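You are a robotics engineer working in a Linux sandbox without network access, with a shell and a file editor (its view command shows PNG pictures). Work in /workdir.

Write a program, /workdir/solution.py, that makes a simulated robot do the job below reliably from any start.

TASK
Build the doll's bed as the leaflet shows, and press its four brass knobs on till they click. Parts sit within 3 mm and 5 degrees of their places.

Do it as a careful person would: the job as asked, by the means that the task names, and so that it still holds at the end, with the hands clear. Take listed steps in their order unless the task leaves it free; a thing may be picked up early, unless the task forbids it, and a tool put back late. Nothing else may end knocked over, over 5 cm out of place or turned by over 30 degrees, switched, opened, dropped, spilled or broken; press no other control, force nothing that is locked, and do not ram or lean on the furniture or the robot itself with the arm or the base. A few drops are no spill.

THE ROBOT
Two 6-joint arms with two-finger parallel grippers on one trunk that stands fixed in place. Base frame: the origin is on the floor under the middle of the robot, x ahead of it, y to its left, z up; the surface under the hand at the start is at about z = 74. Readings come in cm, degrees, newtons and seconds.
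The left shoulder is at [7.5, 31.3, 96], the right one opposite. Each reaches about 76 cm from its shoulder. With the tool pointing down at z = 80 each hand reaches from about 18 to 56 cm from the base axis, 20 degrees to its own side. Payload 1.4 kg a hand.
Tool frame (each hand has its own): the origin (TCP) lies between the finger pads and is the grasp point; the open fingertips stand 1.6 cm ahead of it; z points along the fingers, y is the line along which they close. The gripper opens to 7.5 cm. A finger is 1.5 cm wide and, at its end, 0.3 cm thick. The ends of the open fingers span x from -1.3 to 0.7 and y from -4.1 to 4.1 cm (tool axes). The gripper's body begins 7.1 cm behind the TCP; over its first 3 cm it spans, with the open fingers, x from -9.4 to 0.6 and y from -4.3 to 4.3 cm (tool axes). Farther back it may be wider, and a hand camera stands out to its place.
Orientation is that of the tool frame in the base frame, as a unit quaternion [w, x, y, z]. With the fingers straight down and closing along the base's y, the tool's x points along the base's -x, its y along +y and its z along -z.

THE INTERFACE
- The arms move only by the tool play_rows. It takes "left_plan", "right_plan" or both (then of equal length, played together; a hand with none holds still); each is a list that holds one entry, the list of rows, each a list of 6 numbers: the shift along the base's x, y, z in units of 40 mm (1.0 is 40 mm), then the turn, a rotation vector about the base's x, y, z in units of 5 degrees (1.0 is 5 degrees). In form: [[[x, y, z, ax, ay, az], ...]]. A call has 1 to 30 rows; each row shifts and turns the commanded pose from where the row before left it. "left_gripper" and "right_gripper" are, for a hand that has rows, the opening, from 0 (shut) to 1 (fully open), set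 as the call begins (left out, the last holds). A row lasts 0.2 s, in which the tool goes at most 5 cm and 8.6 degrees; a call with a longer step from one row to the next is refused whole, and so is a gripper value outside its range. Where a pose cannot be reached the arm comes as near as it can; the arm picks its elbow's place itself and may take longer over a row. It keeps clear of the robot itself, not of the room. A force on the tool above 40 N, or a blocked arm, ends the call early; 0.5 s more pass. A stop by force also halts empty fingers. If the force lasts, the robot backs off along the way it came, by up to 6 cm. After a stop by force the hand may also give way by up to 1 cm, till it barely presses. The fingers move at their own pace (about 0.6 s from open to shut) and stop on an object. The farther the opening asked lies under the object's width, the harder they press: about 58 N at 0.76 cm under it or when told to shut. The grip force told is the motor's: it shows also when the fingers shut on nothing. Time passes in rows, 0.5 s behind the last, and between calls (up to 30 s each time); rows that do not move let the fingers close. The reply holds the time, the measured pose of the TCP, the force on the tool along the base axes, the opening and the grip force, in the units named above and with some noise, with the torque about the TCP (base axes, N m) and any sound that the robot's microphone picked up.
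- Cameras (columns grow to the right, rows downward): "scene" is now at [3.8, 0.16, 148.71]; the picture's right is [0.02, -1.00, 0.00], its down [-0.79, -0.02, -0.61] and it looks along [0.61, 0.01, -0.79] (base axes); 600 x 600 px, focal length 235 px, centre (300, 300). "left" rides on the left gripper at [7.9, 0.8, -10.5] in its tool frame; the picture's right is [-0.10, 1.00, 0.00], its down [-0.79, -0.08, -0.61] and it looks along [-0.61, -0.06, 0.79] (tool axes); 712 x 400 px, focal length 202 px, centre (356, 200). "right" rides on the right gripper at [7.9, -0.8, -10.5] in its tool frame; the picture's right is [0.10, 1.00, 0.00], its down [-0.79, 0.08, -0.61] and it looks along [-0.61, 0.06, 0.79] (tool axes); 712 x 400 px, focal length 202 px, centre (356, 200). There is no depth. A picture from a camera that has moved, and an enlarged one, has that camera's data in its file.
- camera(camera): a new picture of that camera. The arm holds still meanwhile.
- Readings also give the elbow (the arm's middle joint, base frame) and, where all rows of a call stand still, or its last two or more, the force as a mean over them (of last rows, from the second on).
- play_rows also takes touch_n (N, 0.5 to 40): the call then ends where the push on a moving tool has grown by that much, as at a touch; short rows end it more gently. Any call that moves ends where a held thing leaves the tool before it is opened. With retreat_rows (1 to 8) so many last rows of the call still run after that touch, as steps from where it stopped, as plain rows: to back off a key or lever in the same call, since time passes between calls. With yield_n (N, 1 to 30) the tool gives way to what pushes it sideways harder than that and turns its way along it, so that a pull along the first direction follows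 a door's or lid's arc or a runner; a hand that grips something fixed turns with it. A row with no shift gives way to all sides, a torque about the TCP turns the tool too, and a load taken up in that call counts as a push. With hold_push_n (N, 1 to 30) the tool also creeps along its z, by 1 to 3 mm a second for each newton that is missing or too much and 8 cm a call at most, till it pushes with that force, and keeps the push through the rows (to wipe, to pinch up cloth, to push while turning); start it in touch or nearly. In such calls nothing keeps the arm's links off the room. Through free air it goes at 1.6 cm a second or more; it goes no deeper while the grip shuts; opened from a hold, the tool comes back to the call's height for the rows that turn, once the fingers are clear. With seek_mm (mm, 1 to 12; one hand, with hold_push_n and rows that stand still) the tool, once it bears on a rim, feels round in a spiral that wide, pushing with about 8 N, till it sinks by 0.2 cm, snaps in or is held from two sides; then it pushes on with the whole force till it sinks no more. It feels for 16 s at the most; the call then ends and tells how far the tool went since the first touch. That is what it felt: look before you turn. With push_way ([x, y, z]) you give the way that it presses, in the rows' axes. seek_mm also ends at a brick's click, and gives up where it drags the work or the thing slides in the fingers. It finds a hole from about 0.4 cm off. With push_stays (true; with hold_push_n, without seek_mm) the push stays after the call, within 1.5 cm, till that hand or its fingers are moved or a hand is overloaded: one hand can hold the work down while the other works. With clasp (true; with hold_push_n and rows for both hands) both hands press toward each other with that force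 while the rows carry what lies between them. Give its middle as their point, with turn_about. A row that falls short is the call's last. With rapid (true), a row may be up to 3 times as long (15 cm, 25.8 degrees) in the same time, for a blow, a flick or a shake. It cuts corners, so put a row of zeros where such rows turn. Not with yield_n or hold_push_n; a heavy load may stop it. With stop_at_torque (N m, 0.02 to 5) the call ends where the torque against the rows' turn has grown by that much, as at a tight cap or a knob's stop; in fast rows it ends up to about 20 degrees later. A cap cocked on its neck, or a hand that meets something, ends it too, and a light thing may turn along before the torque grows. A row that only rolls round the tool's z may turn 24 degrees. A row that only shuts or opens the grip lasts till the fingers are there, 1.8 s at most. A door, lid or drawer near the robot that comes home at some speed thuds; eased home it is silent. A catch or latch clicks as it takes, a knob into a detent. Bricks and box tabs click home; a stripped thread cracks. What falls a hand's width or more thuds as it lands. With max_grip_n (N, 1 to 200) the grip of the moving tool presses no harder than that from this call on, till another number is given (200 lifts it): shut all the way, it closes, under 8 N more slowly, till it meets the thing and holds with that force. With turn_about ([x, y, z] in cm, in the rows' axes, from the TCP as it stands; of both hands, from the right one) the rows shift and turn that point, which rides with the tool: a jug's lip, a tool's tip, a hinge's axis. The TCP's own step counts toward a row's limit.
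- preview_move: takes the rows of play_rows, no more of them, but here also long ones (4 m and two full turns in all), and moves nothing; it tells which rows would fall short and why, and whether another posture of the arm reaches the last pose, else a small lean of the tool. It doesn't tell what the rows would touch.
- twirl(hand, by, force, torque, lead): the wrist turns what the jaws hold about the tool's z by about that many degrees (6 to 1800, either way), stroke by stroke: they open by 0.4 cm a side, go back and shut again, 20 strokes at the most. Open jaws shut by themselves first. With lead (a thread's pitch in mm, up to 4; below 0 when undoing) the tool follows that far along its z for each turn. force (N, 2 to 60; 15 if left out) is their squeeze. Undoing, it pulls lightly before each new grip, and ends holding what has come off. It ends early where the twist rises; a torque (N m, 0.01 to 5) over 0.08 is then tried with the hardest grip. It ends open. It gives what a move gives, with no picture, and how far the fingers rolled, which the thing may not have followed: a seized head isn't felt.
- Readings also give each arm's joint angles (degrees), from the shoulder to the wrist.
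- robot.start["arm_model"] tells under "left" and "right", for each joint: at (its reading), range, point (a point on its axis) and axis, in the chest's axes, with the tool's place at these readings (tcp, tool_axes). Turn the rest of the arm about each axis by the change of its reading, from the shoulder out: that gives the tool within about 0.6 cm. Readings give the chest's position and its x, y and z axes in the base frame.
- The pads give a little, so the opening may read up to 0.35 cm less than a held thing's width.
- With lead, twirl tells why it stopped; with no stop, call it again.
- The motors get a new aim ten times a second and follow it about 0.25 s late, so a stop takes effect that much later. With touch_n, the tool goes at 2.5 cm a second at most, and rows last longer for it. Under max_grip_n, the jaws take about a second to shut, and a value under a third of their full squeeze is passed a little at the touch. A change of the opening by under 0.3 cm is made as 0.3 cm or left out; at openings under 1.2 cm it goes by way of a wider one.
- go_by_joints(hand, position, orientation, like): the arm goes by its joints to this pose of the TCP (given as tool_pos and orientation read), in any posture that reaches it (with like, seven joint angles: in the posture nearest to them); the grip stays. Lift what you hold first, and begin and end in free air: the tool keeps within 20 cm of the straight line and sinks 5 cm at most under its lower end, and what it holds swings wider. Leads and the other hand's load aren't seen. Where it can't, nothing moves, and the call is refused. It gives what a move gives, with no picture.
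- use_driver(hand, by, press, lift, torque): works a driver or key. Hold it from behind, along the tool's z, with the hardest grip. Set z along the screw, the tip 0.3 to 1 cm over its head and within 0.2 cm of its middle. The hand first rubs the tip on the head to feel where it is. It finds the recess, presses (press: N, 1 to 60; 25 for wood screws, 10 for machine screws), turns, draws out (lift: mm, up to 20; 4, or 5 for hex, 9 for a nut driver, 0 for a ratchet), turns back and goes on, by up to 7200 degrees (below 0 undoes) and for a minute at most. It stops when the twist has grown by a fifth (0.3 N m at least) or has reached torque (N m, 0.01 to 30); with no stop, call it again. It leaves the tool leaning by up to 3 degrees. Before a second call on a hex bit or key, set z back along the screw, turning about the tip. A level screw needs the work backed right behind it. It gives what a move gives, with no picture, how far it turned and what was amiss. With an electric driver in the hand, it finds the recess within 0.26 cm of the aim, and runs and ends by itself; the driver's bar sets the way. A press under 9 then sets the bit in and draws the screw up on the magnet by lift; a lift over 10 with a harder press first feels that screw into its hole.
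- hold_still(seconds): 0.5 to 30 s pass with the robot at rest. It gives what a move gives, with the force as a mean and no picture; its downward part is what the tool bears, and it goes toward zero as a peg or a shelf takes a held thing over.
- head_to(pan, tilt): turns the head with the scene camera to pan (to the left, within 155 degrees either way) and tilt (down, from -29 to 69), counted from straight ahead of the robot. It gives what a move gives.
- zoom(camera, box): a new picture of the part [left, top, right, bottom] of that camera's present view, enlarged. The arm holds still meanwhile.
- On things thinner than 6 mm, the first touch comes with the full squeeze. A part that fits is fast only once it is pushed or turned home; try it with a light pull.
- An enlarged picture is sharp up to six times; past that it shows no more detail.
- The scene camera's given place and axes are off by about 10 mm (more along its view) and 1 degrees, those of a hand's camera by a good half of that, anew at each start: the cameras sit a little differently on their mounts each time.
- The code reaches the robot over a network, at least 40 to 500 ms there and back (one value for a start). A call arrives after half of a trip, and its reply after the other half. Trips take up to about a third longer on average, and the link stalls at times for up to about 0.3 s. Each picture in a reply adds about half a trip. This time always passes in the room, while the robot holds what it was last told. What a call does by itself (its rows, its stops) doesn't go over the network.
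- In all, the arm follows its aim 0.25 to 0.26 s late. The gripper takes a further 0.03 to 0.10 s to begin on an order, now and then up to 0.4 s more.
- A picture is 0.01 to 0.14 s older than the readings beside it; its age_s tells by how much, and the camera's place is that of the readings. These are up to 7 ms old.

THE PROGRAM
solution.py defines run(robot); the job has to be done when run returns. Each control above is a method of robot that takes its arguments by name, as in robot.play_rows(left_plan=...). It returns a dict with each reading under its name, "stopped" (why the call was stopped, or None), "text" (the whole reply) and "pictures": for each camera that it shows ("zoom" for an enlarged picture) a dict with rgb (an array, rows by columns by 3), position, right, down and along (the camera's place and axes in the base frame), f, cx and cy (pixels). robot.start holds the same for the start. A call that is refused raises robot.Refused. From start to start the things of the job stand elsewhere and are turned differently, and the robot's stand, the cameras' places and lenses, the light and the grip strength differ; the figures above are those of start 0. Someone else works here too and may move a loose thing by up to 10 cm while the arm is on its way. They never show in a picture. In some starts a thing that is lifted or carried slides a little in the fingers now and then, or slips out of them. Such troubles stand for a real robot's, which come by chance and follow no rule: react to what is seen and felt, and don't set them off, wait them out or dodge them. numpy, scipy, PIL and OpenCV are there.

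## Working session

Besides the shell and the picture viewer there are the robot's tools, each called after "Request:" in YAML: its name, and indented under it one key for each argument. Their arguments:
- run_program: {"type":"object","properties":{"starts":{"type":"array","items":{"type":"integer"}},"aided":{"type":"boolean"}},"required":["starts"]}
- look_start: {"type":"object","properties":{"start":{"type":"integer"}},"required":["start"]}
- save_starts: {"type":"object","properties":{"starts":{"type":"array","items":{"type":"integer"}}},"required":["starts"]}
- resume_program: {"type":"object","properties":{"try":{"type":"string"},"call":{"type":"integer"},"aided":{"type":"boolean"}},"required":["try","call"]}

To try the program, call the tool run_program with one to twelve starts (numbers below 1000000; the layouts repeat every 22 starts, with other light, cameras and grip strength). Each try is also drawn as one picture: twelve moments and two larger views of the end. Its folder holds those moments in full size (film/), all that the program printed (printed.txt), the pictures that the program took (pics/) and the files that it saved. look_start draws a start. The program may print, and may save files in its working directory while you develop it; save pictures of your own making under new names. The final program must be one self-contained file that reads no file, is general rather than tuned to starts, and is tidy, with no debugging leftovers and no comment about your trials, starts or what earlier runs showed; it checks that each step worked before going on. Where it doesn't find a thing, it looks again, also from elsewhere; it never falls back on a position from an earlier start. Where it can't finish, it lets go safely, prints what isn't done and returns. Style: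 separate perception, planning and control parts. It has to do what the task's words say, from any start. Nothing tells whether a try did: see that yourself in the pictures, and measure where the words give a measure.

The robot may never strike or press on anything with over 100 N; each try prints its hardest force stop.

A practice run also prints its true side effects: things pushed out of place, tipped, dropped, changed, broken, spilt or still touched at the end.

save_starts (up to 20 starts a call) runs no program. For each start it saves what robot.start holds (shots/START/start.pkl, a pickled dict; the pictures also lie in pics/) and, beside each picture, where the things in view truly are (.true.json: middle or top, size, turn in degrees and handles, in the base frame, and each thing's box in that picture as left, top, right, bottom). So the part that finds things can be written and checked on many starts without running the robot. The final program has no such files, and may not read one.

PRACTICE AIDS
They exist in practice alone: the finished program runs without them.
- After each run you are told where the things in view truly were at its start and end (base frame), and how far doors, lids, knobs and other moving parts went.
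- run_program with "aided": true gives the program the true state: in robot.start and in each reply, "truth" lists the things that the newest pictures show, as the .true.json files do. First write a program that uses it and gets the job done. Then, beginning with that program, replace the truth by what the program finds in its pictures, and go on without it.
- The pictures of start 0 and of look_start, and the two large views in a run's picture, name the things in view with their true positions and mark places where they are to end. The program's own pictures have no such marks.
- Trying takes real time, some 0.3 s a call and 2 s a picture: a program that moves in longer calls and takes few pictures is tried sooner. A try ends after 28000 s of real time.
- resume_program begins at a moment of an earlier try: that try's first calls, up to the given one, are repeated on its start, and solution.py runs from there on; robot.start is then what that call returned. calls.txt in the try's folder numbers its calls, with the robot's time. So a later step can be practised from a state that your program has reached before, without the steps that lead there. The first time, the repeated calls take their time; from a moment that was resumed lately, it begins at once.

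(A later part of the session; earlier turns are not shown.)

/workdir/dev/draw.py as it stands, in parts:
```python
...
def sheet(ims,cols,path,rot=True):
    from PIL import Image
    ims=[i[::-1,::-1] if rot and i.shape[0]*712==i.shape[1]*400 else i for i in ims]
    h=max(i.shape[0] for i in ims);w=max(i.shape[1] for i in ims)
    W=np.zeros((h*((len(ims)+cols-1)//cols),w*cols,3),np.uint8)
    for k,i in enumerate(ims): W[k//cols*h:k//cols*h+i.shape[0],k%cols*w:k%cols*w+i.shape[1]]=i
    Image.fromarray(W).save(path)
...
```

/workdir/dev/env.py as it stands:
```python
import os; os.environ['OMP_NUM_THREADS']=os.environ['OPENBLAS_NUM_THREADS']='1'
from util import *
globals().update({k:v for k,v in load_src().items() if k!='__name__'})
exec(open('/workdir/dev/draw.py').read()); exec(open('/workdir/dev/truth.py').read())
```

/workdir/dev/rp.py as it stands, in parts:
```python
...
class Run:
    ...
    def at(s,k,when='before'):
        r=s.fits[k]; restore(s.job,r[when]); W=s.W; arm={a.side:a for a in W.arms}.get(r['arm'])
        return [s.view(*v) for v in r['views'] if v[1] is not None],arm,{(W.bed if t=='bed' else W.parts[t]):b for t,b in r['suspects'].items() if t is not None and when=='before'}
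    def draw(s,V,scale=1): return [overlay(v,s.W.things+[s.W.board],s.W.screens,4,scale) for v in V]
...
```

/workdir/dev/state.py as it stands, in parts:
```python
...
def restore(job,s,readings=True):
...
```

Request:
run_program:
  starts: [6,15,12,9]
  aided: true

```text
start 6: the program ran to its end; ended at 152 s after 69 calls; force stops 0; side effects: bed head is still touched; picture: runs/018_start6/film.png
truly, at the start (base frame, cm): short bed end middle [52.6, 1.7, 81.5], turned 136.0 degrees; side rail middle [60.3, 49.5, 76.4], turned 89.0 degrees; side rail middle [47.5, 30.2, 76.4], turned 0.0 degrees; bed slat middle [48.6, 47.9, 75.6], turned 119.0 degrees; bed slat middle [39.7, 41.0, 75.6], turned -90.0 degrees; bed slat middle [46.0, 25.0, 75.6], turned -172.0 degrees; bed slat middle [29.7, 14.7, 74.7], turned 92.0 degrees; bed slat middle [55.3, 41.0, 75.6], turned -90.0 degrees; tall heart panel middle [48.5, -31.0, 81.0], turned -90.0 degrees; short heart panel middle [48.5, -26.0, 78.5], turned -90.0 degrees; bed knob middle [31.3, -20.8, 76.0], turned -22.0 degrees; bed knob middle [48.2, -10.2, 76.0], turned -86.0 degrees; bed knob middle [34.5, -13.7, 76.0], turned 74.0 degrees; bed knob middle [29.5, -32.4, 75.1], turned 127.0 degrees; panel holder middle [48.5, -28.5, 76.3], turned -90.0 degrees; tall bed end middle [56.0, 18.5, 83.5], turned -90.0 degrees
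truly, at the end (base frame, cm): short bed end middle [52.6, 1.7, 81.5], turned 136.0 degrees; side rail middle [60.3, 49.5, 76.4], turned 89.0 degrees; side rail middle [47.5, 30.2, 76.4], turned 0.0 degrees; bed slat middle [48.6, 47.9, 75.6], turned 119.0 degrees; bed slat middle [39.7, 41.0, 75.6], turned -90.0 degrees; bed slat middle [46.0, 25.0, 75.6], turned -172.0 degrees; bed slat middle [34.3, 41.0, 75.6], turned -93.0 degrees; bed slat middle [55.3, 41.0, 75.6], turned -90.0 degrees; tall heart panel middle [48.5, -31.0, 81.0], turned -90.0 degrees; short heart panel middle [48.5, -26.0, 78.5], turned -90.0 degrees; bed knob middle [31.2, -21.1, 76.0], turned -94.0 degrees; bed knob middle [34.9, -27.0, 76.0], turned -132.0 degrees; bed knob middle [36.3, -36.6, 76.0], turned -30.0 degrees; bed knob middle [29.5, -32.4, 75.1], turned 127.0 degrees; tall bed end middle [40.6, 13.7, 85.0], turned -90.0 degrees; green felt board middle [49.0, 5.0, 74.4], turned -90.0 degrees
stopped calls 69 pics 18 real 237 cpu 15

start 15: the program ran to its end; ended at 151 s after 70 calls; force stops 0; side effects: none; picture: runs/018_start15/film.png
truly, at the start (base frame, cm): short bed end middle [50.0, -31.5, 81.5], turned -90.0 degrees; side rail middle [47.5, 10.5, 76.4], turned 0.0 degrees; side rail middle [52.2, -12.6, 76.4], turned 2.0 degrees; bed slat middle [29.1, 15.7, 74.7], turned -90.0 degrees; bed slat middle [46.1, 33.2, 75.6], turned -159.0 degrees; bed slat middle [47.0, -1.9, 75.6], turned -176.0 degrees; bed slat middle [64.9, 27.5, 75.6], turned -108.0 degrees; bed slat middle [32.9, 32.4, 75.6], turned -114.0 degrees; tall heart panel middle [48.5, -46.0, 81.0], turned -90.0 degrees; short heart panel middle [48.5, -41.0, 78.5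], turned -90.0 degrees; bed knob middle [46.6, -24.0, 76.0], turned -39.0 degrees; bed knob middle [38.0, -50.3, 76.0], turned -81.0 degrees; bed knob middle [45.7, -19.1, 76.0], turned 25.0 degrees; bed knob middle [38.7, -23.6, 76.0], turned -21.0 degrees; green felt board middle [49.0, -10.0, 74.4], turned -90.0 degrees; tall bed end middle [56.0, 3.5, 83.5], turned -90.0 degrees
truly, at the end (base frame, cm): short bed end middle [50.0, -31.5, 81.5], turned -90.0 degrees; side rail middle [47.5, 10.5, 76.4], turned 0.0 degrees; side rail middle [52.2, -12.6, 76.4], turned 2.0 degrees; bed slat middle [29.1, 15.7, 74.7], turned -90.0 degrees; bed slat middle [47.0, -1.9, 75.6], turned -176.0 degrees; bed slat middle [64.9, 27.5, 75.6], turned -108.0 degrees; bed slat middle [32.9, 32.4, 75.6], turned -114.0 degrees; tall heart panel middle [48.5, -46.0, 81.0], turned -90.0 degrees; short heart panel middle [48.5, -41.0, 78.5], turned -90.0 degrees; bed knob middle [33.5, -50.4, 76.0], turned 125.0 degrees; bed knob middle [38.0, -50.3, 76.0], turned -81.0 degrees; bed knob middle [34.1, -45.3, 76.0], turned 132.0 degrees; bed knob middle [33.3, -35.6, 76.0], turned 12.0 degrees; tall bed end middle [56.0, 3.5, 83.5], turned -90.0 degrees; green felt board middle [49.0, -10.0, 74.4], turned -90.0 degrees
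stopped calls 70 pics 23 real 232 cpu 18

start 12: the program ran to its end; ended at 152 s after 60 calls; force stops 0; side effects: bed knob is still touched; picture: runs/018_start12/film.png
truly, at the start (base frame, cm): short bed end middle [44.5, -13.7, 81.5], turned 103.0 degrees; side rail middle [52.5, 15.5, 76.4], turned 0.0 degrees; side rail middle [52.5, 20.2, 76.4], turned 0.0 degrees; bed slat middle [37.5, 38.0, 75.6], turned -69.0 degrees; bed slat middle [45.9, 5.5, 75.6], turned 85.0 degrees; bed slat middle [62.5, 40.3, 74.7], turned 0.0 degrees; bed slat middle [63.4, 30.8, 75.6], turned -9.0 degrees; bed slat middle [45.4, 29.6, 75.6], turned 103.0 degrees; tall heart panel middle [53.5, -41.0, 81.0], turned -90.0 degrees; short heart panel middle [53.5, -36.0, 78.5], turned -90.0 degrees; bed knob middle [57.6, -2.5, 76.0], turned -26.0 degrees; bed knob middle [57.0, -15.5, 76.0], turned -13.0 degrees; bed knob middle [36.2, -2.4, 76.0], turned -144.0 degrees; bed knob middle [39.9, -34.7, 76.0], turned -160.0 degrees; panel holder middle [53.5, -38.5, 76.3], turned -90.0 degrees
truly, at the end (base frame, cm): short bed end middle [44.5, -13.7, 81.5], turned 103.0 degrees; side rail middle [52.5, 15.5, 76.4], turned 0.0 degrees; side rail middle [52.5, 20.2, 76.4], turned 0.0 degrees; bed slat middle [37.5, 38.0, 75.6], turned -69.0 degrees; bed slat middle [50.9, 32.4, 75.6], turned 97.0 degrees; bed slat middle [62.5, 40.3, 74.7], turned 0.0 degrees; bed slat middle [63.4, 30.8, 75.6], turned -8.0 degrees; bed slat middle [45.4, 29.6, 75.6], turned 103.0 degrees; tall heart panel middle [53.5, -41.0, 81.0], turned -90.0 degrees; short heart panel middle [53.5, -36.0, 78.5], turned -90.0 degrees; bed knob middle [39.2, -44.5,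 76.0], turned 62.0 degrees; bed knob middle [38.5, -27.3, 81.0], turned -102.0 degrees; bed knob middle [36.3, -2.5, 76.0], turned -55.0 degrees; bed knob middle [40.0, -34.8, 76.0], turned -71.0 degrees; panel holder middle [53.5, -38.5, 76.3], turned -90.0 degrees; green felt board middle [54.0, -5.0, 74.4], turned -90.0 degrees
stopped calls 60 pics 16 real 227 cpu 14

start 9: the program ran to its end; ended at 151 s after 81 calls; force stops 0; side effects: bed head is still touched; picture: runs/018_start9/film.png
truly, at the start (base frame, cm): short bed end middle [50.6, -16.2, 81.5], turned -105.0 degrees; side rail middle [52.5, 25.5, 76.4], turned 0.0 degrees; side rail middle [52.5, 30.2, 76.4], turned 0.0 degrees; bed slat middle [39.5, 41.0, 75.6], turned -90.0 degrees; bed slat middle [44.7, 41.0, 75.6], turned -90.0 degrees; bed slat middle [42.8, 16.0, 75.6], turned 174.0 degrees; bed slat middle [55.1, 41.0, 75.6], turned -90.0 degrees; bed slat middle [65.5, 48.4, 75.6], turned 44.0 degrees; tall heart panel middle [53.5, -31.0, 81.0], turned -90.0 degrees; short heart panel middle [53.5, -26.0, 78.5], turned -90.0 degrees; bed knob middle [53.8, -1.1, 76.0], turned 159.0 degrees; bed knob middle [40.0, 8.3, 76.0], turned -7.0 degrees; bed knob middle [42.1, -29.1, 76.0], turned -62.0 degrees; bed knob middle [48.6, -40.8, 75.1], turned -115.0 degrees; panel holder middle [53.5, -28.5, 76.3], turned -90.0 degrees; tall bed end middle [61.0, 18.5, 83.5], turned -90.0 degrees
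truly, at the end (base frame, cm): short bed end middle [50.6, -16.2, 81.5], turned -105.0 degrees; side rail middle [52.5, 25.5, 76.4], turned 0.0 degrees; side rail middle [52.5, 30.2, 76.4], turned 0.0 degrees; bed slat middle [39.5, 41.0, 75.6], turned -90.0 degrees; bed slat middle [44.7, 41.0, 75.6], turned -90.0 degrees; bed slat middle [50.8, 42.3, 75.6], turned -84.0 degrees; bed slat middle [55.1, 41.0, 75.6], turned -90.0 degrees; bed slat middle [65.5, 48.4, 75.6], turned 44.0 degrees; tall heart panel middle [53.5, -31.0, 81.0], turned -90.0 degrees; short heart panel middle [53.5, -26.0, 78.5], turned -90.0 degrees; bed knob middle [38.2, -26.3, 76.0], turned 155.0 degrees; bed knob middle [38.9, -37.0, 76.0], turned -139.0 degrees; bed knob middle [42.0, -29.1, 76.0], turned -151.0 degrees; bed knob middle [48.6, -40.8, 75.1], turned -115.0 degrees; tall bed end middle [46.9, 14.8, 83.6], turned -89.0 degrees; green felt board middle [54.0, 5.0, 74.4], turned -90.0 degrees
stopped calls 81 pics 28 real 266 cpu 16
```

```bash
cd /workdir; for s in 6 15 12 9; do echo == $s; grep -E "MOVE|SETBACK|grip 0.00|GRIP|inspect|!!|FORGET|SURVEY|END" runs/018_start$s/log.txt | cut -c1-200; done
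```

```text
== 6
  17   33.5  MOVE slat (28.93,15.04,74.00 y92.1 t0.0) -> park (33.54,41.27,75.10 y87.1 t0.0) left cost 6.3 rough False lean 0
  20   46.9   inspect True slat (28.96,15.11,74.00 y91.9 t0.0) moved 0.07,0 T[29.7, 14.7, 74.7] y92.0 t0 d[ 0.74 -0.41 -0.05]
  24   54.2    grip 0.00 -> 1.91
  26   56.4   GRIP slat 0.06
  32   72.6  MOVE knob (33.63,-14.19,76.00 y-2.8 t86.3) -> park (34.72,-36.57,76.20 y-4.1 t90.0) right cost 4.2 rough False lean 26
  37   84.4   inspect True knob (33.74,-13.74,76.00 y2.8 t93.5) moved 0.46,9 T[34.5, -13.7, 76.0] y48.0 t90 d[ 0.78 -0.26 -0.02]
  39   89.3    grip 0.00 -> 2.05
  45  102.0  MOVE knob (47.56,-9.81,76.00 y160.2 t93.1) -> park (33.95,-26.65,76.20 y45.0 t90.0) right cost 7.1 rough True lean 3
  48  108.1   inspect True knob (47.69,-9.79,76.00 y160.0 t96.5) moved 0.13,3 T[48.4, -10.2, 76.0] y-19.0 t90 d[ 0.82 -0.13 -0.03]
  55  120.3    grip 0.00 -> 2.76
  62  134.6  MOVE tall end (55.48,18.87,74.90 y-0.5 t0.0) -> tall end (40.71,13.74,74.90 y-0.1 t0.0) left cost 1.3 rough False lean 15
  65  143.5   inspect True tall end (55.48,18.71,74.90 y-0.3 t0.0) moved 0.16,0 T[56.0, 18.5, 83.5] y-90.0 t0 d[ 0.52 -0.21 -0.03]
  67  147.8    grip 0.00 -> 2.16
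  69  152.4 END stopped
== 15
  17   31.5  MOVE slat (47.52,-2.71,74.90 y2.5 t0.0) -> park (44.92,22.75,75.10 y22.1 t0.0) left cost 5.8 rough False lean 42
  20   45.6   inspect True slat (48.95,-2.72,74.90 y2.9 t0.0) moved 1.43,0 T[47.0, -1.9, 75.6] y-176.0 t0 d[-1.95  0.82 -0.05]
  20   45.6   SETBACK the fingers have no room about the slat
  21   52.2  SURVEY
  25   52.2  MOVE knob (38.65,-24.72,76.00 y-25.2 t86.2) -> park (32.87,-37.10,76.20 y32.8 t90.0) right cost 4.0 rough False lean 11
  28   58.0   inspect True knob (38.70,-24.59,76.00 y-22.1 t88.0) moved 0.14,3 T[38.7, -23.6, 76.0] y-21.0 t90 d[-0.11  0.71  0.01]
  30   61.9    grip 0.00 -> 1.99
  36   73.1  MOVE knob (45.84,-19.66,76.00 y-153.9 t87.7) -> park (33.37,-46.48,76.20 y17.8 t90.0) right cost 4.7 rough False lean 13
  40   83.0   inspect True knob (45.75,-19.99,76.00 y-156.1 t88.9) moved 0.34,3 T[45.7, -19.1, 76.0] y25.0 t90 d[-0.17  1.17  0.01]
  43   88.1    grip 0.00 -> 1.99
  51  105.2  MOVE knob (46.77,-24.85,76.00 y140.0 t88.4) -> park (32.49,-51.49,76.20 y169.5 t90.0) right cost 5.5 rough False lean 13
  54  110.3   inspect True knob (46.85,-24.69,76.00 y140.1 t89.8) moved 0.18,1 T[46.6, -24.0, 76.0] y-39.0 t90 d[-0.06  0.92  0.  ]
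  58  116.7    grip 0.00 -> 2.03
  65  134.6  MOVE slat (29.95,15.16,74.00 y89.3 t0.0) -> park (38.67,19.11,75.10 y13.2 t0.0) left cost 6.1 rough False lean 0
  68  146.8   inspect True slat (29.90,15.07,74.00 y89.1 t0.0) moved 0.11,0 T[29.1, 15.7, 74.7] y-90.0 t0 d[-0.8   0.63 -0.05]
  70  150.5 END stopped
== 12
  17   37.0  MOVE slat (46.65,5.73,74.90 y83.9 t0.0) -> park (51.46,32.72,75.10 y-83.1 t0.0) left cost 5.2 rough False lean 0
  20   52.6   inspect True slat (46.37,5.59,74.90 y84.2 t0.0) moved 0.31,0 T[45.9, 5.5, 75.6] y85.0 t0 d[-0.47 -0.09 -0.05]
  24   60.5    grip 0.00 -> 1.90
  26   62.8   GRIP slat 0.34
  31   76.7  MOVE knob (57.63,-2.53,76.00 y-109.1 t86.8) -> park (38.52,-44.47,76.20 y-56.7 t90.0) right cost 7.3 rough False lean 30
  36   91.0   inspect True knob (58.09,-2.28,76.00 y-116.0 t92.2) moved 0.52,9 T[57.6, -2.5, 76.0] y-27.0 t90 d[-0.76 -0.09 -0.01]
  40  100.5    grip 0.00 -> 2.04
  47  118.2  MOVE knob (57.05,-15.77,76.00 y-95.0 t86.9) -> park (38.89,-27.07,76.20 y79.2 t90.0) right cost 7.8 rough True lean 15
  51  126.3   inspect True knob (57.40,-15.24,76.00 y-104.4 t88.9) moved 0.64,10 T[57.0, -15.6, 76.0] y-103.0 t90 d[-0.69 -0.29  0.01]
  57  138.9    grip 0.00 -> 2.74
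  60  151.8 END stopped
== 9
  17   31.1  MOVE slat (43.16,16.55,74.90 y173.7 t0.0) -> park (51.00,43.23,75.10 y96.9 t0.0) left cost 5.4 rough False lean 30
  21   43.2   inspect True slat (43.27,16.60,74.84 y173.9 t0.2) moved 0.14,0 T[42.8, 16.0, 75.6] y174.0 t0 d[-0.47 -0.59  0.01]
  24   48.4    grip 0.00 -> 1.91
  26   50.4   GRIP slat 0.06
  32   64.9  MOVE knob (40.11,8.62,76.00 y-98.1 t88.6) -> park (39.18,-35.77,76.20 y-113.9 t90.0) right cost 4.2 rough False lean 14
  36   76.6   inspect True knob (40.16,8.52,76.00 y-96.1 t88.1) moved 0.12,2 T[39.9, 8.0, 76.0] y-97.0 t90 d[-0.56 -0.48  0.01]
  38   81.1    grip 0.00 -> 2.02
  44   94.9  MOVE knob (54.33,-0.67,76.00 y68.7 t90.3) -> park (38.75,-26.33,76.20 y-156.1 t90.0) right cost 6.7 rough False lean 30
  47  101.5   inspect True knob (54.54,-0.81,76.00 y69.8 t90.9) moved 0.25,1 T[53.7, -1.3, 76.0] y-111.0 t90 d[-0.55 -0.59 -0.  ]
  49  105.4    grip 0.00 -> 2.02
  56  119.2  MOVE tall end (61.66,19.20,74.90 y-0.1 t0.0) -> tall end (46.86,15.57,74.90 y0.2 t0.0) left cost 1.9 rough False lean 30
  60  129.8   inspect True tall end (61.53,19.10,74.90 y0.2 t0.0) moved 0.17,0 T[61.0, 18.5, 83.5] y-90.0 t0 d[-0.53 -0.6  -0.03]
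  62  133.7    grip 0.00 -> 2.17
  81  151.1 END stopped
```

```bash
cd /workdir && sed -n 17,30p runs/018_start15/log.txt | cut -c1-250; cat dev/rp.py; cat src/d_find.py
```

```text
  17   31.5 ---- fill tall end
  17   31.5  MOVE slat (47.52,-2.71,74.90 y2.5 t0.0) -> park (44.92,22.75,75.10 y22.1 t0.0) left cost 5.8 rough False lean 42
  18   39.2   mv r 11 d [  2.77 -57.71   5.6    6.08   1.62  10.23] e [ 0.1  -1.01  0.31 -0.08  0.6  -0.12]
  19   45.6   mv l 22 d [-56.51  72.42  14.79 -61.4  -30.87 -44.73] e [-0.07  0.18  0.17 -0.82 -0.25 -0.1 ]
  20   45.6    FIT#4 v1 q0.82 | tool 1.12,0.8  0.1s
  20   45.6   inspect True slat (48.95,-2.72,74.90 y2.9 t0.0) moved 1.43,0 T[47.0, -1.9, 75.6] y-176.0 t0 d[-1.95  0.82 -0.05]
  20   45.6   room 2.90 -0.40
  20   45.6   SETBACK the fingers have no room about the slat
  20   45.6 ---- take_stock
  21   52.2  mv l 22 d [ 56.89 -72.16 -14.78  62.01  31.33  45.1 ] e [-0.5  -0.52 -0.01  0.02 -0.5  -0.62]
  21   52.2  SURVEY
  25   52.2   FIT#5 v1 q0.87 | bed 0.00,0.0  0.2s
  25   52.2 ---- fill tall end
  25   52.2  MOVE knob (38.65,-24.72,76.00 y-25.2 t86.2) -> park (32.87,-37.10,76.20 y32.8 t90.0) right cost 4.0 rough False lean 11
import sys; sys.path.insert(0,'/workdir/dev')
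from env import *
exec(open('/workdir/dev/state.py').read())
class Run:
    def __init__(s,name):
        s.d='/workdir/runs/'+name; s.st=pickle.load(open(s.d+'/start.pkl','rb')); s.R=records(s.d); s.job=Job(FakeRobot(s.st)); s.W=s.job.world
        s.files=[f for f in sorted(glob.glob(s.d+'/pics/*.png'),key=lambda f:int(os.path.basename(f).split('_')[0])) if not os.path.basename(f).startswith('000')]
        s.cams={'scene':s.W.scene,**{a.side:a.camera for a in s.W.arms}}; s.fits={r['k']:r for r in s.R if r['t']=='fit'}
    def view(s,cam,i,meta=None): return View({**load_pic(s.files[i]),**(meta or {})},s.cams[cam])
    def at(s,k,when='before'):
        r=s.fits[k]; restore(s.job,r[when]); W=s.W; arm={a.side:a for a in W.arms}.get(r['arm'])
        return [s.view(*v) for v in r['views'] if v[1] is not None],arm,{(W.bed if t=='bed' else W.parts[t]):b for t,b in r['suspects'].items() if t is not None and when=='before'}
    def draw(s,V,scale=1): return [overlay(v,s.W.things+[s.W.board],s.W.screens,4,scale) for v in V]
if __name__=='__main__':
    r=Run(sys.argv[1]); ims=[]
    for k in sys.argv[2:]:
        k,*sel=k.split(':'); V,a,S=r.at(int(k.rstrip('b')),'before' if k[-1]=='b' else 'after'); ims+=r.draw([V[int(i)] for i in sel] if sel else V)
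    sheet(ims,2 if len(ims)!=3 else 3,'/tmp/l.png')


# ======================================================================================
# Perception: finding the board and the loose parts
# ======================================================================================

def camera_pose(picture):
    u, _, vt = np.linalg.svd(np.c_[picture["right"], picture["down"], picture["along"]])
    return Pose(picture["position"], u @ vt)


def ramp(value, low, high):
    return np.clip((value - low) / (high - low), 0, 1)


def green_view(picture, camera):
    """A view that shows only what is green."""
    red, green, blue = np.moveaxis(View(picture, camera).smooth, 2, 0)
    shade = 60 + 120 * ramp(green - red, -0.08, 0.04) * (green > blue - 0.1)
    return View({**picture, "rgb": np.dstack([shade] * 3).astype(np.uint8)}, camera)


def guess_board(green, level):
    """Where a rectangle of the board's size covers the most green."""
    xs, ys = np.arange(10, 105, 0.5), np.arange(-95, 95, 0.5)
    grid = np.stack(np.broadcast_arrays(xs[:, None], ys, level), -1)
    felt = cv2.remap(green.rgb[..., 0], green.project(grid)[0].astype(np.float32), None, cv2.INTER_LINEAR)
    felt = ramp(felt.astype(np.float32), 60, 180)
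    span = np.arange(-52, 52.1, 0.5)
    offsets = np.stack(np.broadcast_arrays(span[:, None], span, 0), -1)
    guesses = []
    for yaw in np.arange(-30, 30.1, 1.5):
        outside = np.max(np.abs(offsets @ rot(EZ, yaw))[..., :2] - BOARD_HALF, -1)
        kernel = (outside < 0) - 2.0 * ((outside > 0) & (outside < 3))
        score = cv2.filter2D(felt, -1, kernel, borderType=cv2.BORDER_CONSTANT)
        i, j = np.unravel_index(score.argmax(), score.shape)
        guesses.append((score[i, j], flat_pose(xs[i], ys[j], level, yaw)))
    return max(guesses, key=first)[1]


def mosaic(pictures, camera):
    """One view made of enlargements of the same camera, the first of them at the back."""
    f = max(picture["f"] for picture in pictures[1:])
    spans = [(np.array([(0, 0), picture["rgb"].shape[1::-1]]) - (picture["cx"], picture["cy"]))
             * f / picture["f"] for picture in pictures]
    low, high = np.min(spans[1:], (0, 1)), np.max(spans[1:], (0, 1))
    size = np.ceil(high - low).astype(int)
    rgb = np.zeros((size[1], size[0], 3), np.uint8)
    for picture, span in zip(pictures, spans):
        scale = f / picture["f"]
        warp = np.c_[scale * np.eye(2), span[0] - low + (scale - 1) / 2]
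        cv2.warpAffine(picture["rgb"], warp, tuple(size), rgb, cv2.INTER_LINEAR, cv2.BORDER_TRANSPARENT)
    return View({"rgb": rgb, "f": f, "cx": -low[0], "cy": -low[1]}, camera)


class Part(Frame):
    """A thing of the job, with the uncertainty of its pose in its parent's axes."""

    def __init__(self, kind, pose):
        super().__init__(pose, None, SOLIDS[kind])
        self.kind, self.family, self.slot = kind, family(kind), None
        self.set_loose(pose)

    def set_loose(self, pose, leeway=1.0):
        """Takes the part as lying by itself at a pose."""
        self.place(pose)
        self.doubt = on_table(0.12, 7 / self.solid.radius) * leeway

    @property
    def middle(self):
        return self.pose(self.solid.centre)

    def corners(self, margin=0.0):
        return self.pose(self.solid.box(margin))


def floor_at(board, x, y):
    """Height of what lies under places: the felt, or the table beside it."""
    local = board.pose.inv(np.stack(np.broadcast_arrays(x, y, 0.0), -1))
    return board.pose.p[2] - BOARD_THICK * np.any(np.abs(local[..., :2]) > BOARD_HALF, -1)


def on_edge(kind, pose, board):
    """Whether a part lies across the board's edge, where it may tilt."""
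    return kind in ("slat", "rail", "knob") and np.ptp(floor_at(board, *pose(SOLIDS[kind].box())[:, :2].T)) > 0


def bedded(kind, pose, board):
    """The pose near this one in which a slat or rail lies lowest on the board's edge and the table."""
    solid = SOLIDS[kind]
    level = resting(kind, rot(EZ, pose.yaw) @ rot(EX, nearest_roll(kind, pose)), *pose(solid.centre)[:2], 0)
    points, middle = level(solid.points[::5]), level(solid.centre)
    rows, sunk = np.c_[points[:, :2] - middle[:2], np.ones(len(points))], floor_at(board, *points[:, :2].T) - points[:, 2]
    *slope, rise = optimize.linprog(EZ, -rows, -sunk, bounds=[(-0.4, 0.4), (-0.4, 0.4), (None, None)]).x
    return level.turned(swing(EZ, unit(EZ - (*slope, 0))), middle).shifted(EZ * rise)


def looseness(kind, pose, tilting=False):
    """How a resting part may differ from a rough guess."""
    if kind == "knob":
        tilt = 12 if tilting or pose.tilt > 120 else 3
        return freedom((0.4, 0.4, 0.3 * tilting), (tilt, tilt, 15))
    turn = np.radians(45 / SOLIDS[kind].radius)
    along = np.diag([1.1, 0.5, 0.4 * tilting, 0.05 * tilting, 0.6 * turn * tilting, turn])
    return np.kron(np.eye(2), rot(EZ, pose.yaw)) @ along[:, along.any(0)]


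class Finder:
    """Finds parts in one view: by colour and contrast first, then by fitting their edges."""

    NEUTRAL = 0.4
    SURE = 0.66

    def __init__(self, view, board, known, felt):
        self.view, self.board, self.known = view, board, list(known)
        self.colour = view.blurred(1.5)
        self.hidden = view.cover(self.known)
        red, green, blue = np.moveaxis(self.colour - felt.astype(np.float32), 2, 0)
        warm, yellow = red - green, green - blue
        self.materials = {"wood": ramp(warm, 0.16, 0.28) * ramp(warm, 0.85, 0.7),
                          "paint": ramp(green, 0.1, 0.35) * ramp(warm, 0.36, 0.27),
                          "heart": cv2.dilate(ramp(warm, 0.6, 0.8), np.ones((7, 7))),
                          "brass": ramp(yellow - 0.6 * warm, 0.08, 0.28) * ramp(warm, 0.1, 0.2)}

    def _at(self, image, points):
        pixels, depth = self.view.project(points)
        u, v = (np.clip(pixels[..., a] + 0.5, 0, self.view.size[a] - 1).astype(int) for a in (0, 1))
        inside = (depth > 1) & (u > 0) & (v > 0) & (u < self.view.size[0] - 1) & (v < self.view.size[1] - 1)
        return image[v, u], inside & (self.hidden[v, u] == 0)

    def _rest(self, kind, R, x, y):
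        in_holder = family(kind) == "panel" and R[2, 2] > 0.7
        return resting(kind, R, x, y, floor_at(self.board, x, y) + HOLDER_FLOOR * in_holder)

    @staticmethod
    def _probes(kind):
        """Points in a part, each with its material, and the line and girth that it has there."""
        if kind == "knob":
            return [(np.zeros(3), "brass", axis, np.full(3, 0.75))
                    for axis in (EX, EY, unit(EX + EY), unit(EX - EY))]
        if family(kind) == "panel":
            shoulder, _, tip = PANELS[kind]
            return [(EZ * (tip + 1.7), "heart", None, None)] + [
                (np.array([x, 0, z]), "paint", None, None)
                for x in (-6.5, 6.5, -3, 3) for z in (shoulder - 0.6, shoulder - 2)]
        probes = []
        for low, high in SOLIDS[kind].bulk:
            half, axis = (high - low) / 2, np.eye(3)[np.argmax(high - low)]
            for share in (0, -0.85, 0.85, -0.45, 0.45) if half.max() > 3 else ():
                probes.append(((low + high) / 2 + share * half * axis, "paint" if kind == "slat" else "wood",
                               axis, half * (1 - axis)))
        return sorted(probes, key=lambda probe: abs(probe[0][0]))

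    def proposals(self, kind, roll, places):
        """Poses of a part that lies in this way over one of the places, the likeliest first."""
        solid, probes = SOLIDS[kind], self._probes(kind)
        period = 360 if family(kind) in ("end", "panel") and roll else 180
        yaws = np.linspace(0, period, 1 if kind == "knob" else int(solid.high[0] * period / 32), endpoint=False)
        R = spin(2, yaws) @ rot(EX, roll)
        lying = self._rest(kind, rot(EX, roll), *self.board.pose.p[:2])
        height = lying(solid.centre)[2] - self.board.pose.p[2]
        middles = np.c_[places, floor_at(self.board, *places.T) + height]
        if roll == 0 or period == 180:
            like, shown = self._at(self.materials[probes[0][1]], middles + R[0] @ (probes[0][0] - solid.centre))
            middles = middles[(like > 0.3) | ~shown & self.view.shows(middles)]
        spot, turn = np.mgrid[:len(middles), :len(yaws)].reshape(2, -1)
        score = np.zeros(len(spot))
        for k, (point, material, axis, girth) in enumerate(probes):
            inner = middles[spot] + (R @ (point - solid.centre))[turn]
            like, shown = self._at(self.materials[material], inner)
            if axis is not None:
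                across = unit(cross((R @ axis)[turn], inner - self.view.camera.pose.p))
                reach = np.abs(np.einsum("na,nab->nb", across, R[turn])) @ girth + 0.7
                colour, stands_out = self._at(self.colour, inner)[0], 0
                for side in (-1, 1):
                    beside, free = self._at(self.colour, inner + side * across * reach[:, None])
                    contrast = ramp(np.linalg.norm(beside - colour, axis=1), 0.08, 0.4)
                    stands_out = stands_out + np.where(free, contrast, 0.7) / 2
                like = like * stands_out ** 2
            score += np.where(shown, like, self.NEUTRAL)
            keep = score > 0.07 + 0.38 * k
            spot, turn, score = spot[keep], turn[keep], score[keep]
        if kind in ("slat", "rail"):
            for beyond in (-1.2, -2.4, 1.2, 2.4):
                ends = middles[spot] + R[turn, :, 0] * (np.sign(beyond) * solid.high[0] + beyond)
                like, shown = self._at(self.materials[probes[0][1]], ends)
                score -= np.where(shown, like, self.NEUTRAL) * 0.25
        while len(score):
            best = np.argmax(score)
            yield self._rest(kind, R[turn[best]], *middles[spot[best], :2])
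            near = np.linalg.norm(middles[spot] - middles[spot[best]], axis=1) < 2.0
            keep = ~(near & (np.abs(wrap(yaws[turn] - yaws[turn[best]], period)) < 15))
            spot, turn, score = spot[keep], turn[keep], score[keep]

    def overlap(self, pose):
        """How well a knob's outline covers the brass about it."""
        pieces = [self.view.project(pose(piece))[0] for piece in SOLIDS["knob"].pieces]
        reach = 2.1 * self.view.f / self.view.project(pose.p)[1]
        corner, scale = self.view.project(pose.p)[0] - reach, 24 / reach
        warp = np.c_[scale * np.eye(2), -scale * corner]
        brass, hidden = (cv2.warpAffine(image, warp, (48, 48)) for image in (self.materials["brass"], self.hidden))
        brass = ndimage.binary_fill_holes(cv2.morphologyEx(brass, cv2.MORPH_CLOSE, np.ones((5, 5))) > 0.4)
        drawn = np.zeros((48, 48), np.uint8)
        for pixels in pieces:
            cv2.fillConvexPoly(drawn, cv2.convexHull(((pixels - corner) * scale * 16).astype(np.int32)), 1, shift=4)
        drawn, seen = drawn > 0, hidden == 0
        return np.sum(drawn & brass & seen) / (np.sum((drawn | brass) & seen) + 10)

    def weigh(self, kind, pose, search=True):
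        """Fits a part from a rough guess; returns its merit and its pose."""
        body, tilting = Frame(pose, None, SOLIDS[kind]), on_edge(kind, pose, self.board)
        fit = Fit([self.view], [body], {body: looseness(kind, pose, tilting)}, self.known, 4 if kind == "knob" else 8)
        if search:
            fit.search(tries=700, most=120)
        fit.refine((5, 3) if search else (6, 3))
        merit, pose = fit.quality() - 0.004 * fit.x @ fit.x, body.pose
        if kind == "knob":
            return 0.35 * merit + 0.65 * self.overlap(pose), pose
        if tilting and merit > 0.5:
            body.local = bedded(kind, pose, self.board)
            fit = Fit([self.view], [body], {body: looseness(kind, pose)}, self.known, 8).refine((8, 5, 3))
            pose = body.pose if fit.quality() > merit - 0.12 else pose
        return merit, pose

    def identify(self, kind, pose):
        """Tries each way in which the part could lie at about this pose; returns the best."""
        x, y, _ = middle = pose(SOLIDS[kind].centre)
        if kind in ("slat", "rail"):
            guesses = [self._rest(kind, rot(EZ, pose.yaw) @ rot(EX, roll), x, y) for roll in ROLLS[kind]]
            return max((self.weigh(kind, guess) for guess in guesses), key=first)
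        if kind != "knob":
            return self.weigh(kind, pose)
        middle = self._brass_middle(middle)
        guesses = []
        for roll, step in zip(ROLLS[kind], (20, 360, 120)):
            for yaw in range(0, 360, step):
                guess = self._rest(kind, rot(EZ, yaw) @ rot(EX, roll), x, y)
                spot = self.view.on_level(middle, guess(KNOB_BULK)[2])
                guesses.append(guess.shifted(spot - guess(KNOB_BULK)))
        guesses.sort(key=lambda guess: -self.overlap(guess))
        return max((self.weigh(kind, guess, False) for guess in guesses[:8]), key=first)

    def _brass_middle(self, point):
        """The pixel in the middle of the patch of brass near a point."""
        pixel, depth = self.view.project(point)
        disc = np.mgrid[-10:11, -10:11].reshape(2, -1).T / 10
        disc = disc[np.sum(disc ** 2, 1) <= 1] * 2.0 * self.view.f / depth
        for _ in range(3):
            brass = cv2.remap(self.materials["brass"], (pixel + disc)[None].astype(np.float32), None,
                              cv2.INTER_LINEAR)[0]
            pixel = pixel + brass @ disc / (brass.sum() + 1)
        return pixel

    def collides(self, kind, pose):
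        """Whether a part at this pose would share its room with a known one."""
        balls = SOLIDS[kind].balls
        return any(np.mean(box_gaps(pose(balls[:, :3]), [other]) < 0.3 * balls[:, 3]) > 0.2
                   for other in self.known if isinstance(other, Part))

    def find(self, kind, count, places, rolls=None, patience=6):
        """Up to `count` parts of a kind over the places; they join the known bodies."""
        found = []
        for roll in rolls or ROLLS[family(kind)][:1]:
            misses = 0
            for pose in self.proposals(kind, roll, places):
                if len(found) == count or misses > patience:
                    break
                if self.collides(kind, pose):
                    continue
                merit, pose = self.identify(kind, pose) if kind == "knob" else self.weigh(kind, pose)
                if merit > 0.35 and kind in ("slat", "rail"):
                    merit, pose = max((merit, pose), self.identify(kind, pose), key=first)
                if merit > self.SURE and not self.collides(kind, pose):
                    found.append(Part(kind, pose))
                    self.known.append(found[-1])
                    self.hidden |= self.view.cover(found[-1:])
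                else:
                    misses += 1
        return found


def felt_colour(view, board):
    """The felt's log colour in a view, by which the other colours are judged."""
    spots = board.pose(np.mgrid[-16:17:2, -42:43:2, 0:1].reshape(3, -1).T)
    u, v = view.project(spots[view.shows(spots)])[0].astype(int).T
    colours = view.blurred(1.5)[v, u]
    return np.median(colours[np.argsort(colours[:, 0] - colours[:, 1])[:len(colours) // 2 + 1]], 0)
```

```bash
cd /workdir && cat > /tmp/k.py <<'EOF'
import sys; sys.path.insert(0,'/workdir/dev')
from rp import *
r=Run('018_start15'); V,a,S=r.at(4,'after'); W=r.W
ins=[x for x in r.R if x['t']=='inspect'][0]; restore(r.job,ins['after'])
sheet(r.draw(V,2),1,'/tmp/l.png')
EOF
python /tmp/k.py
```

```text
(no output)
```

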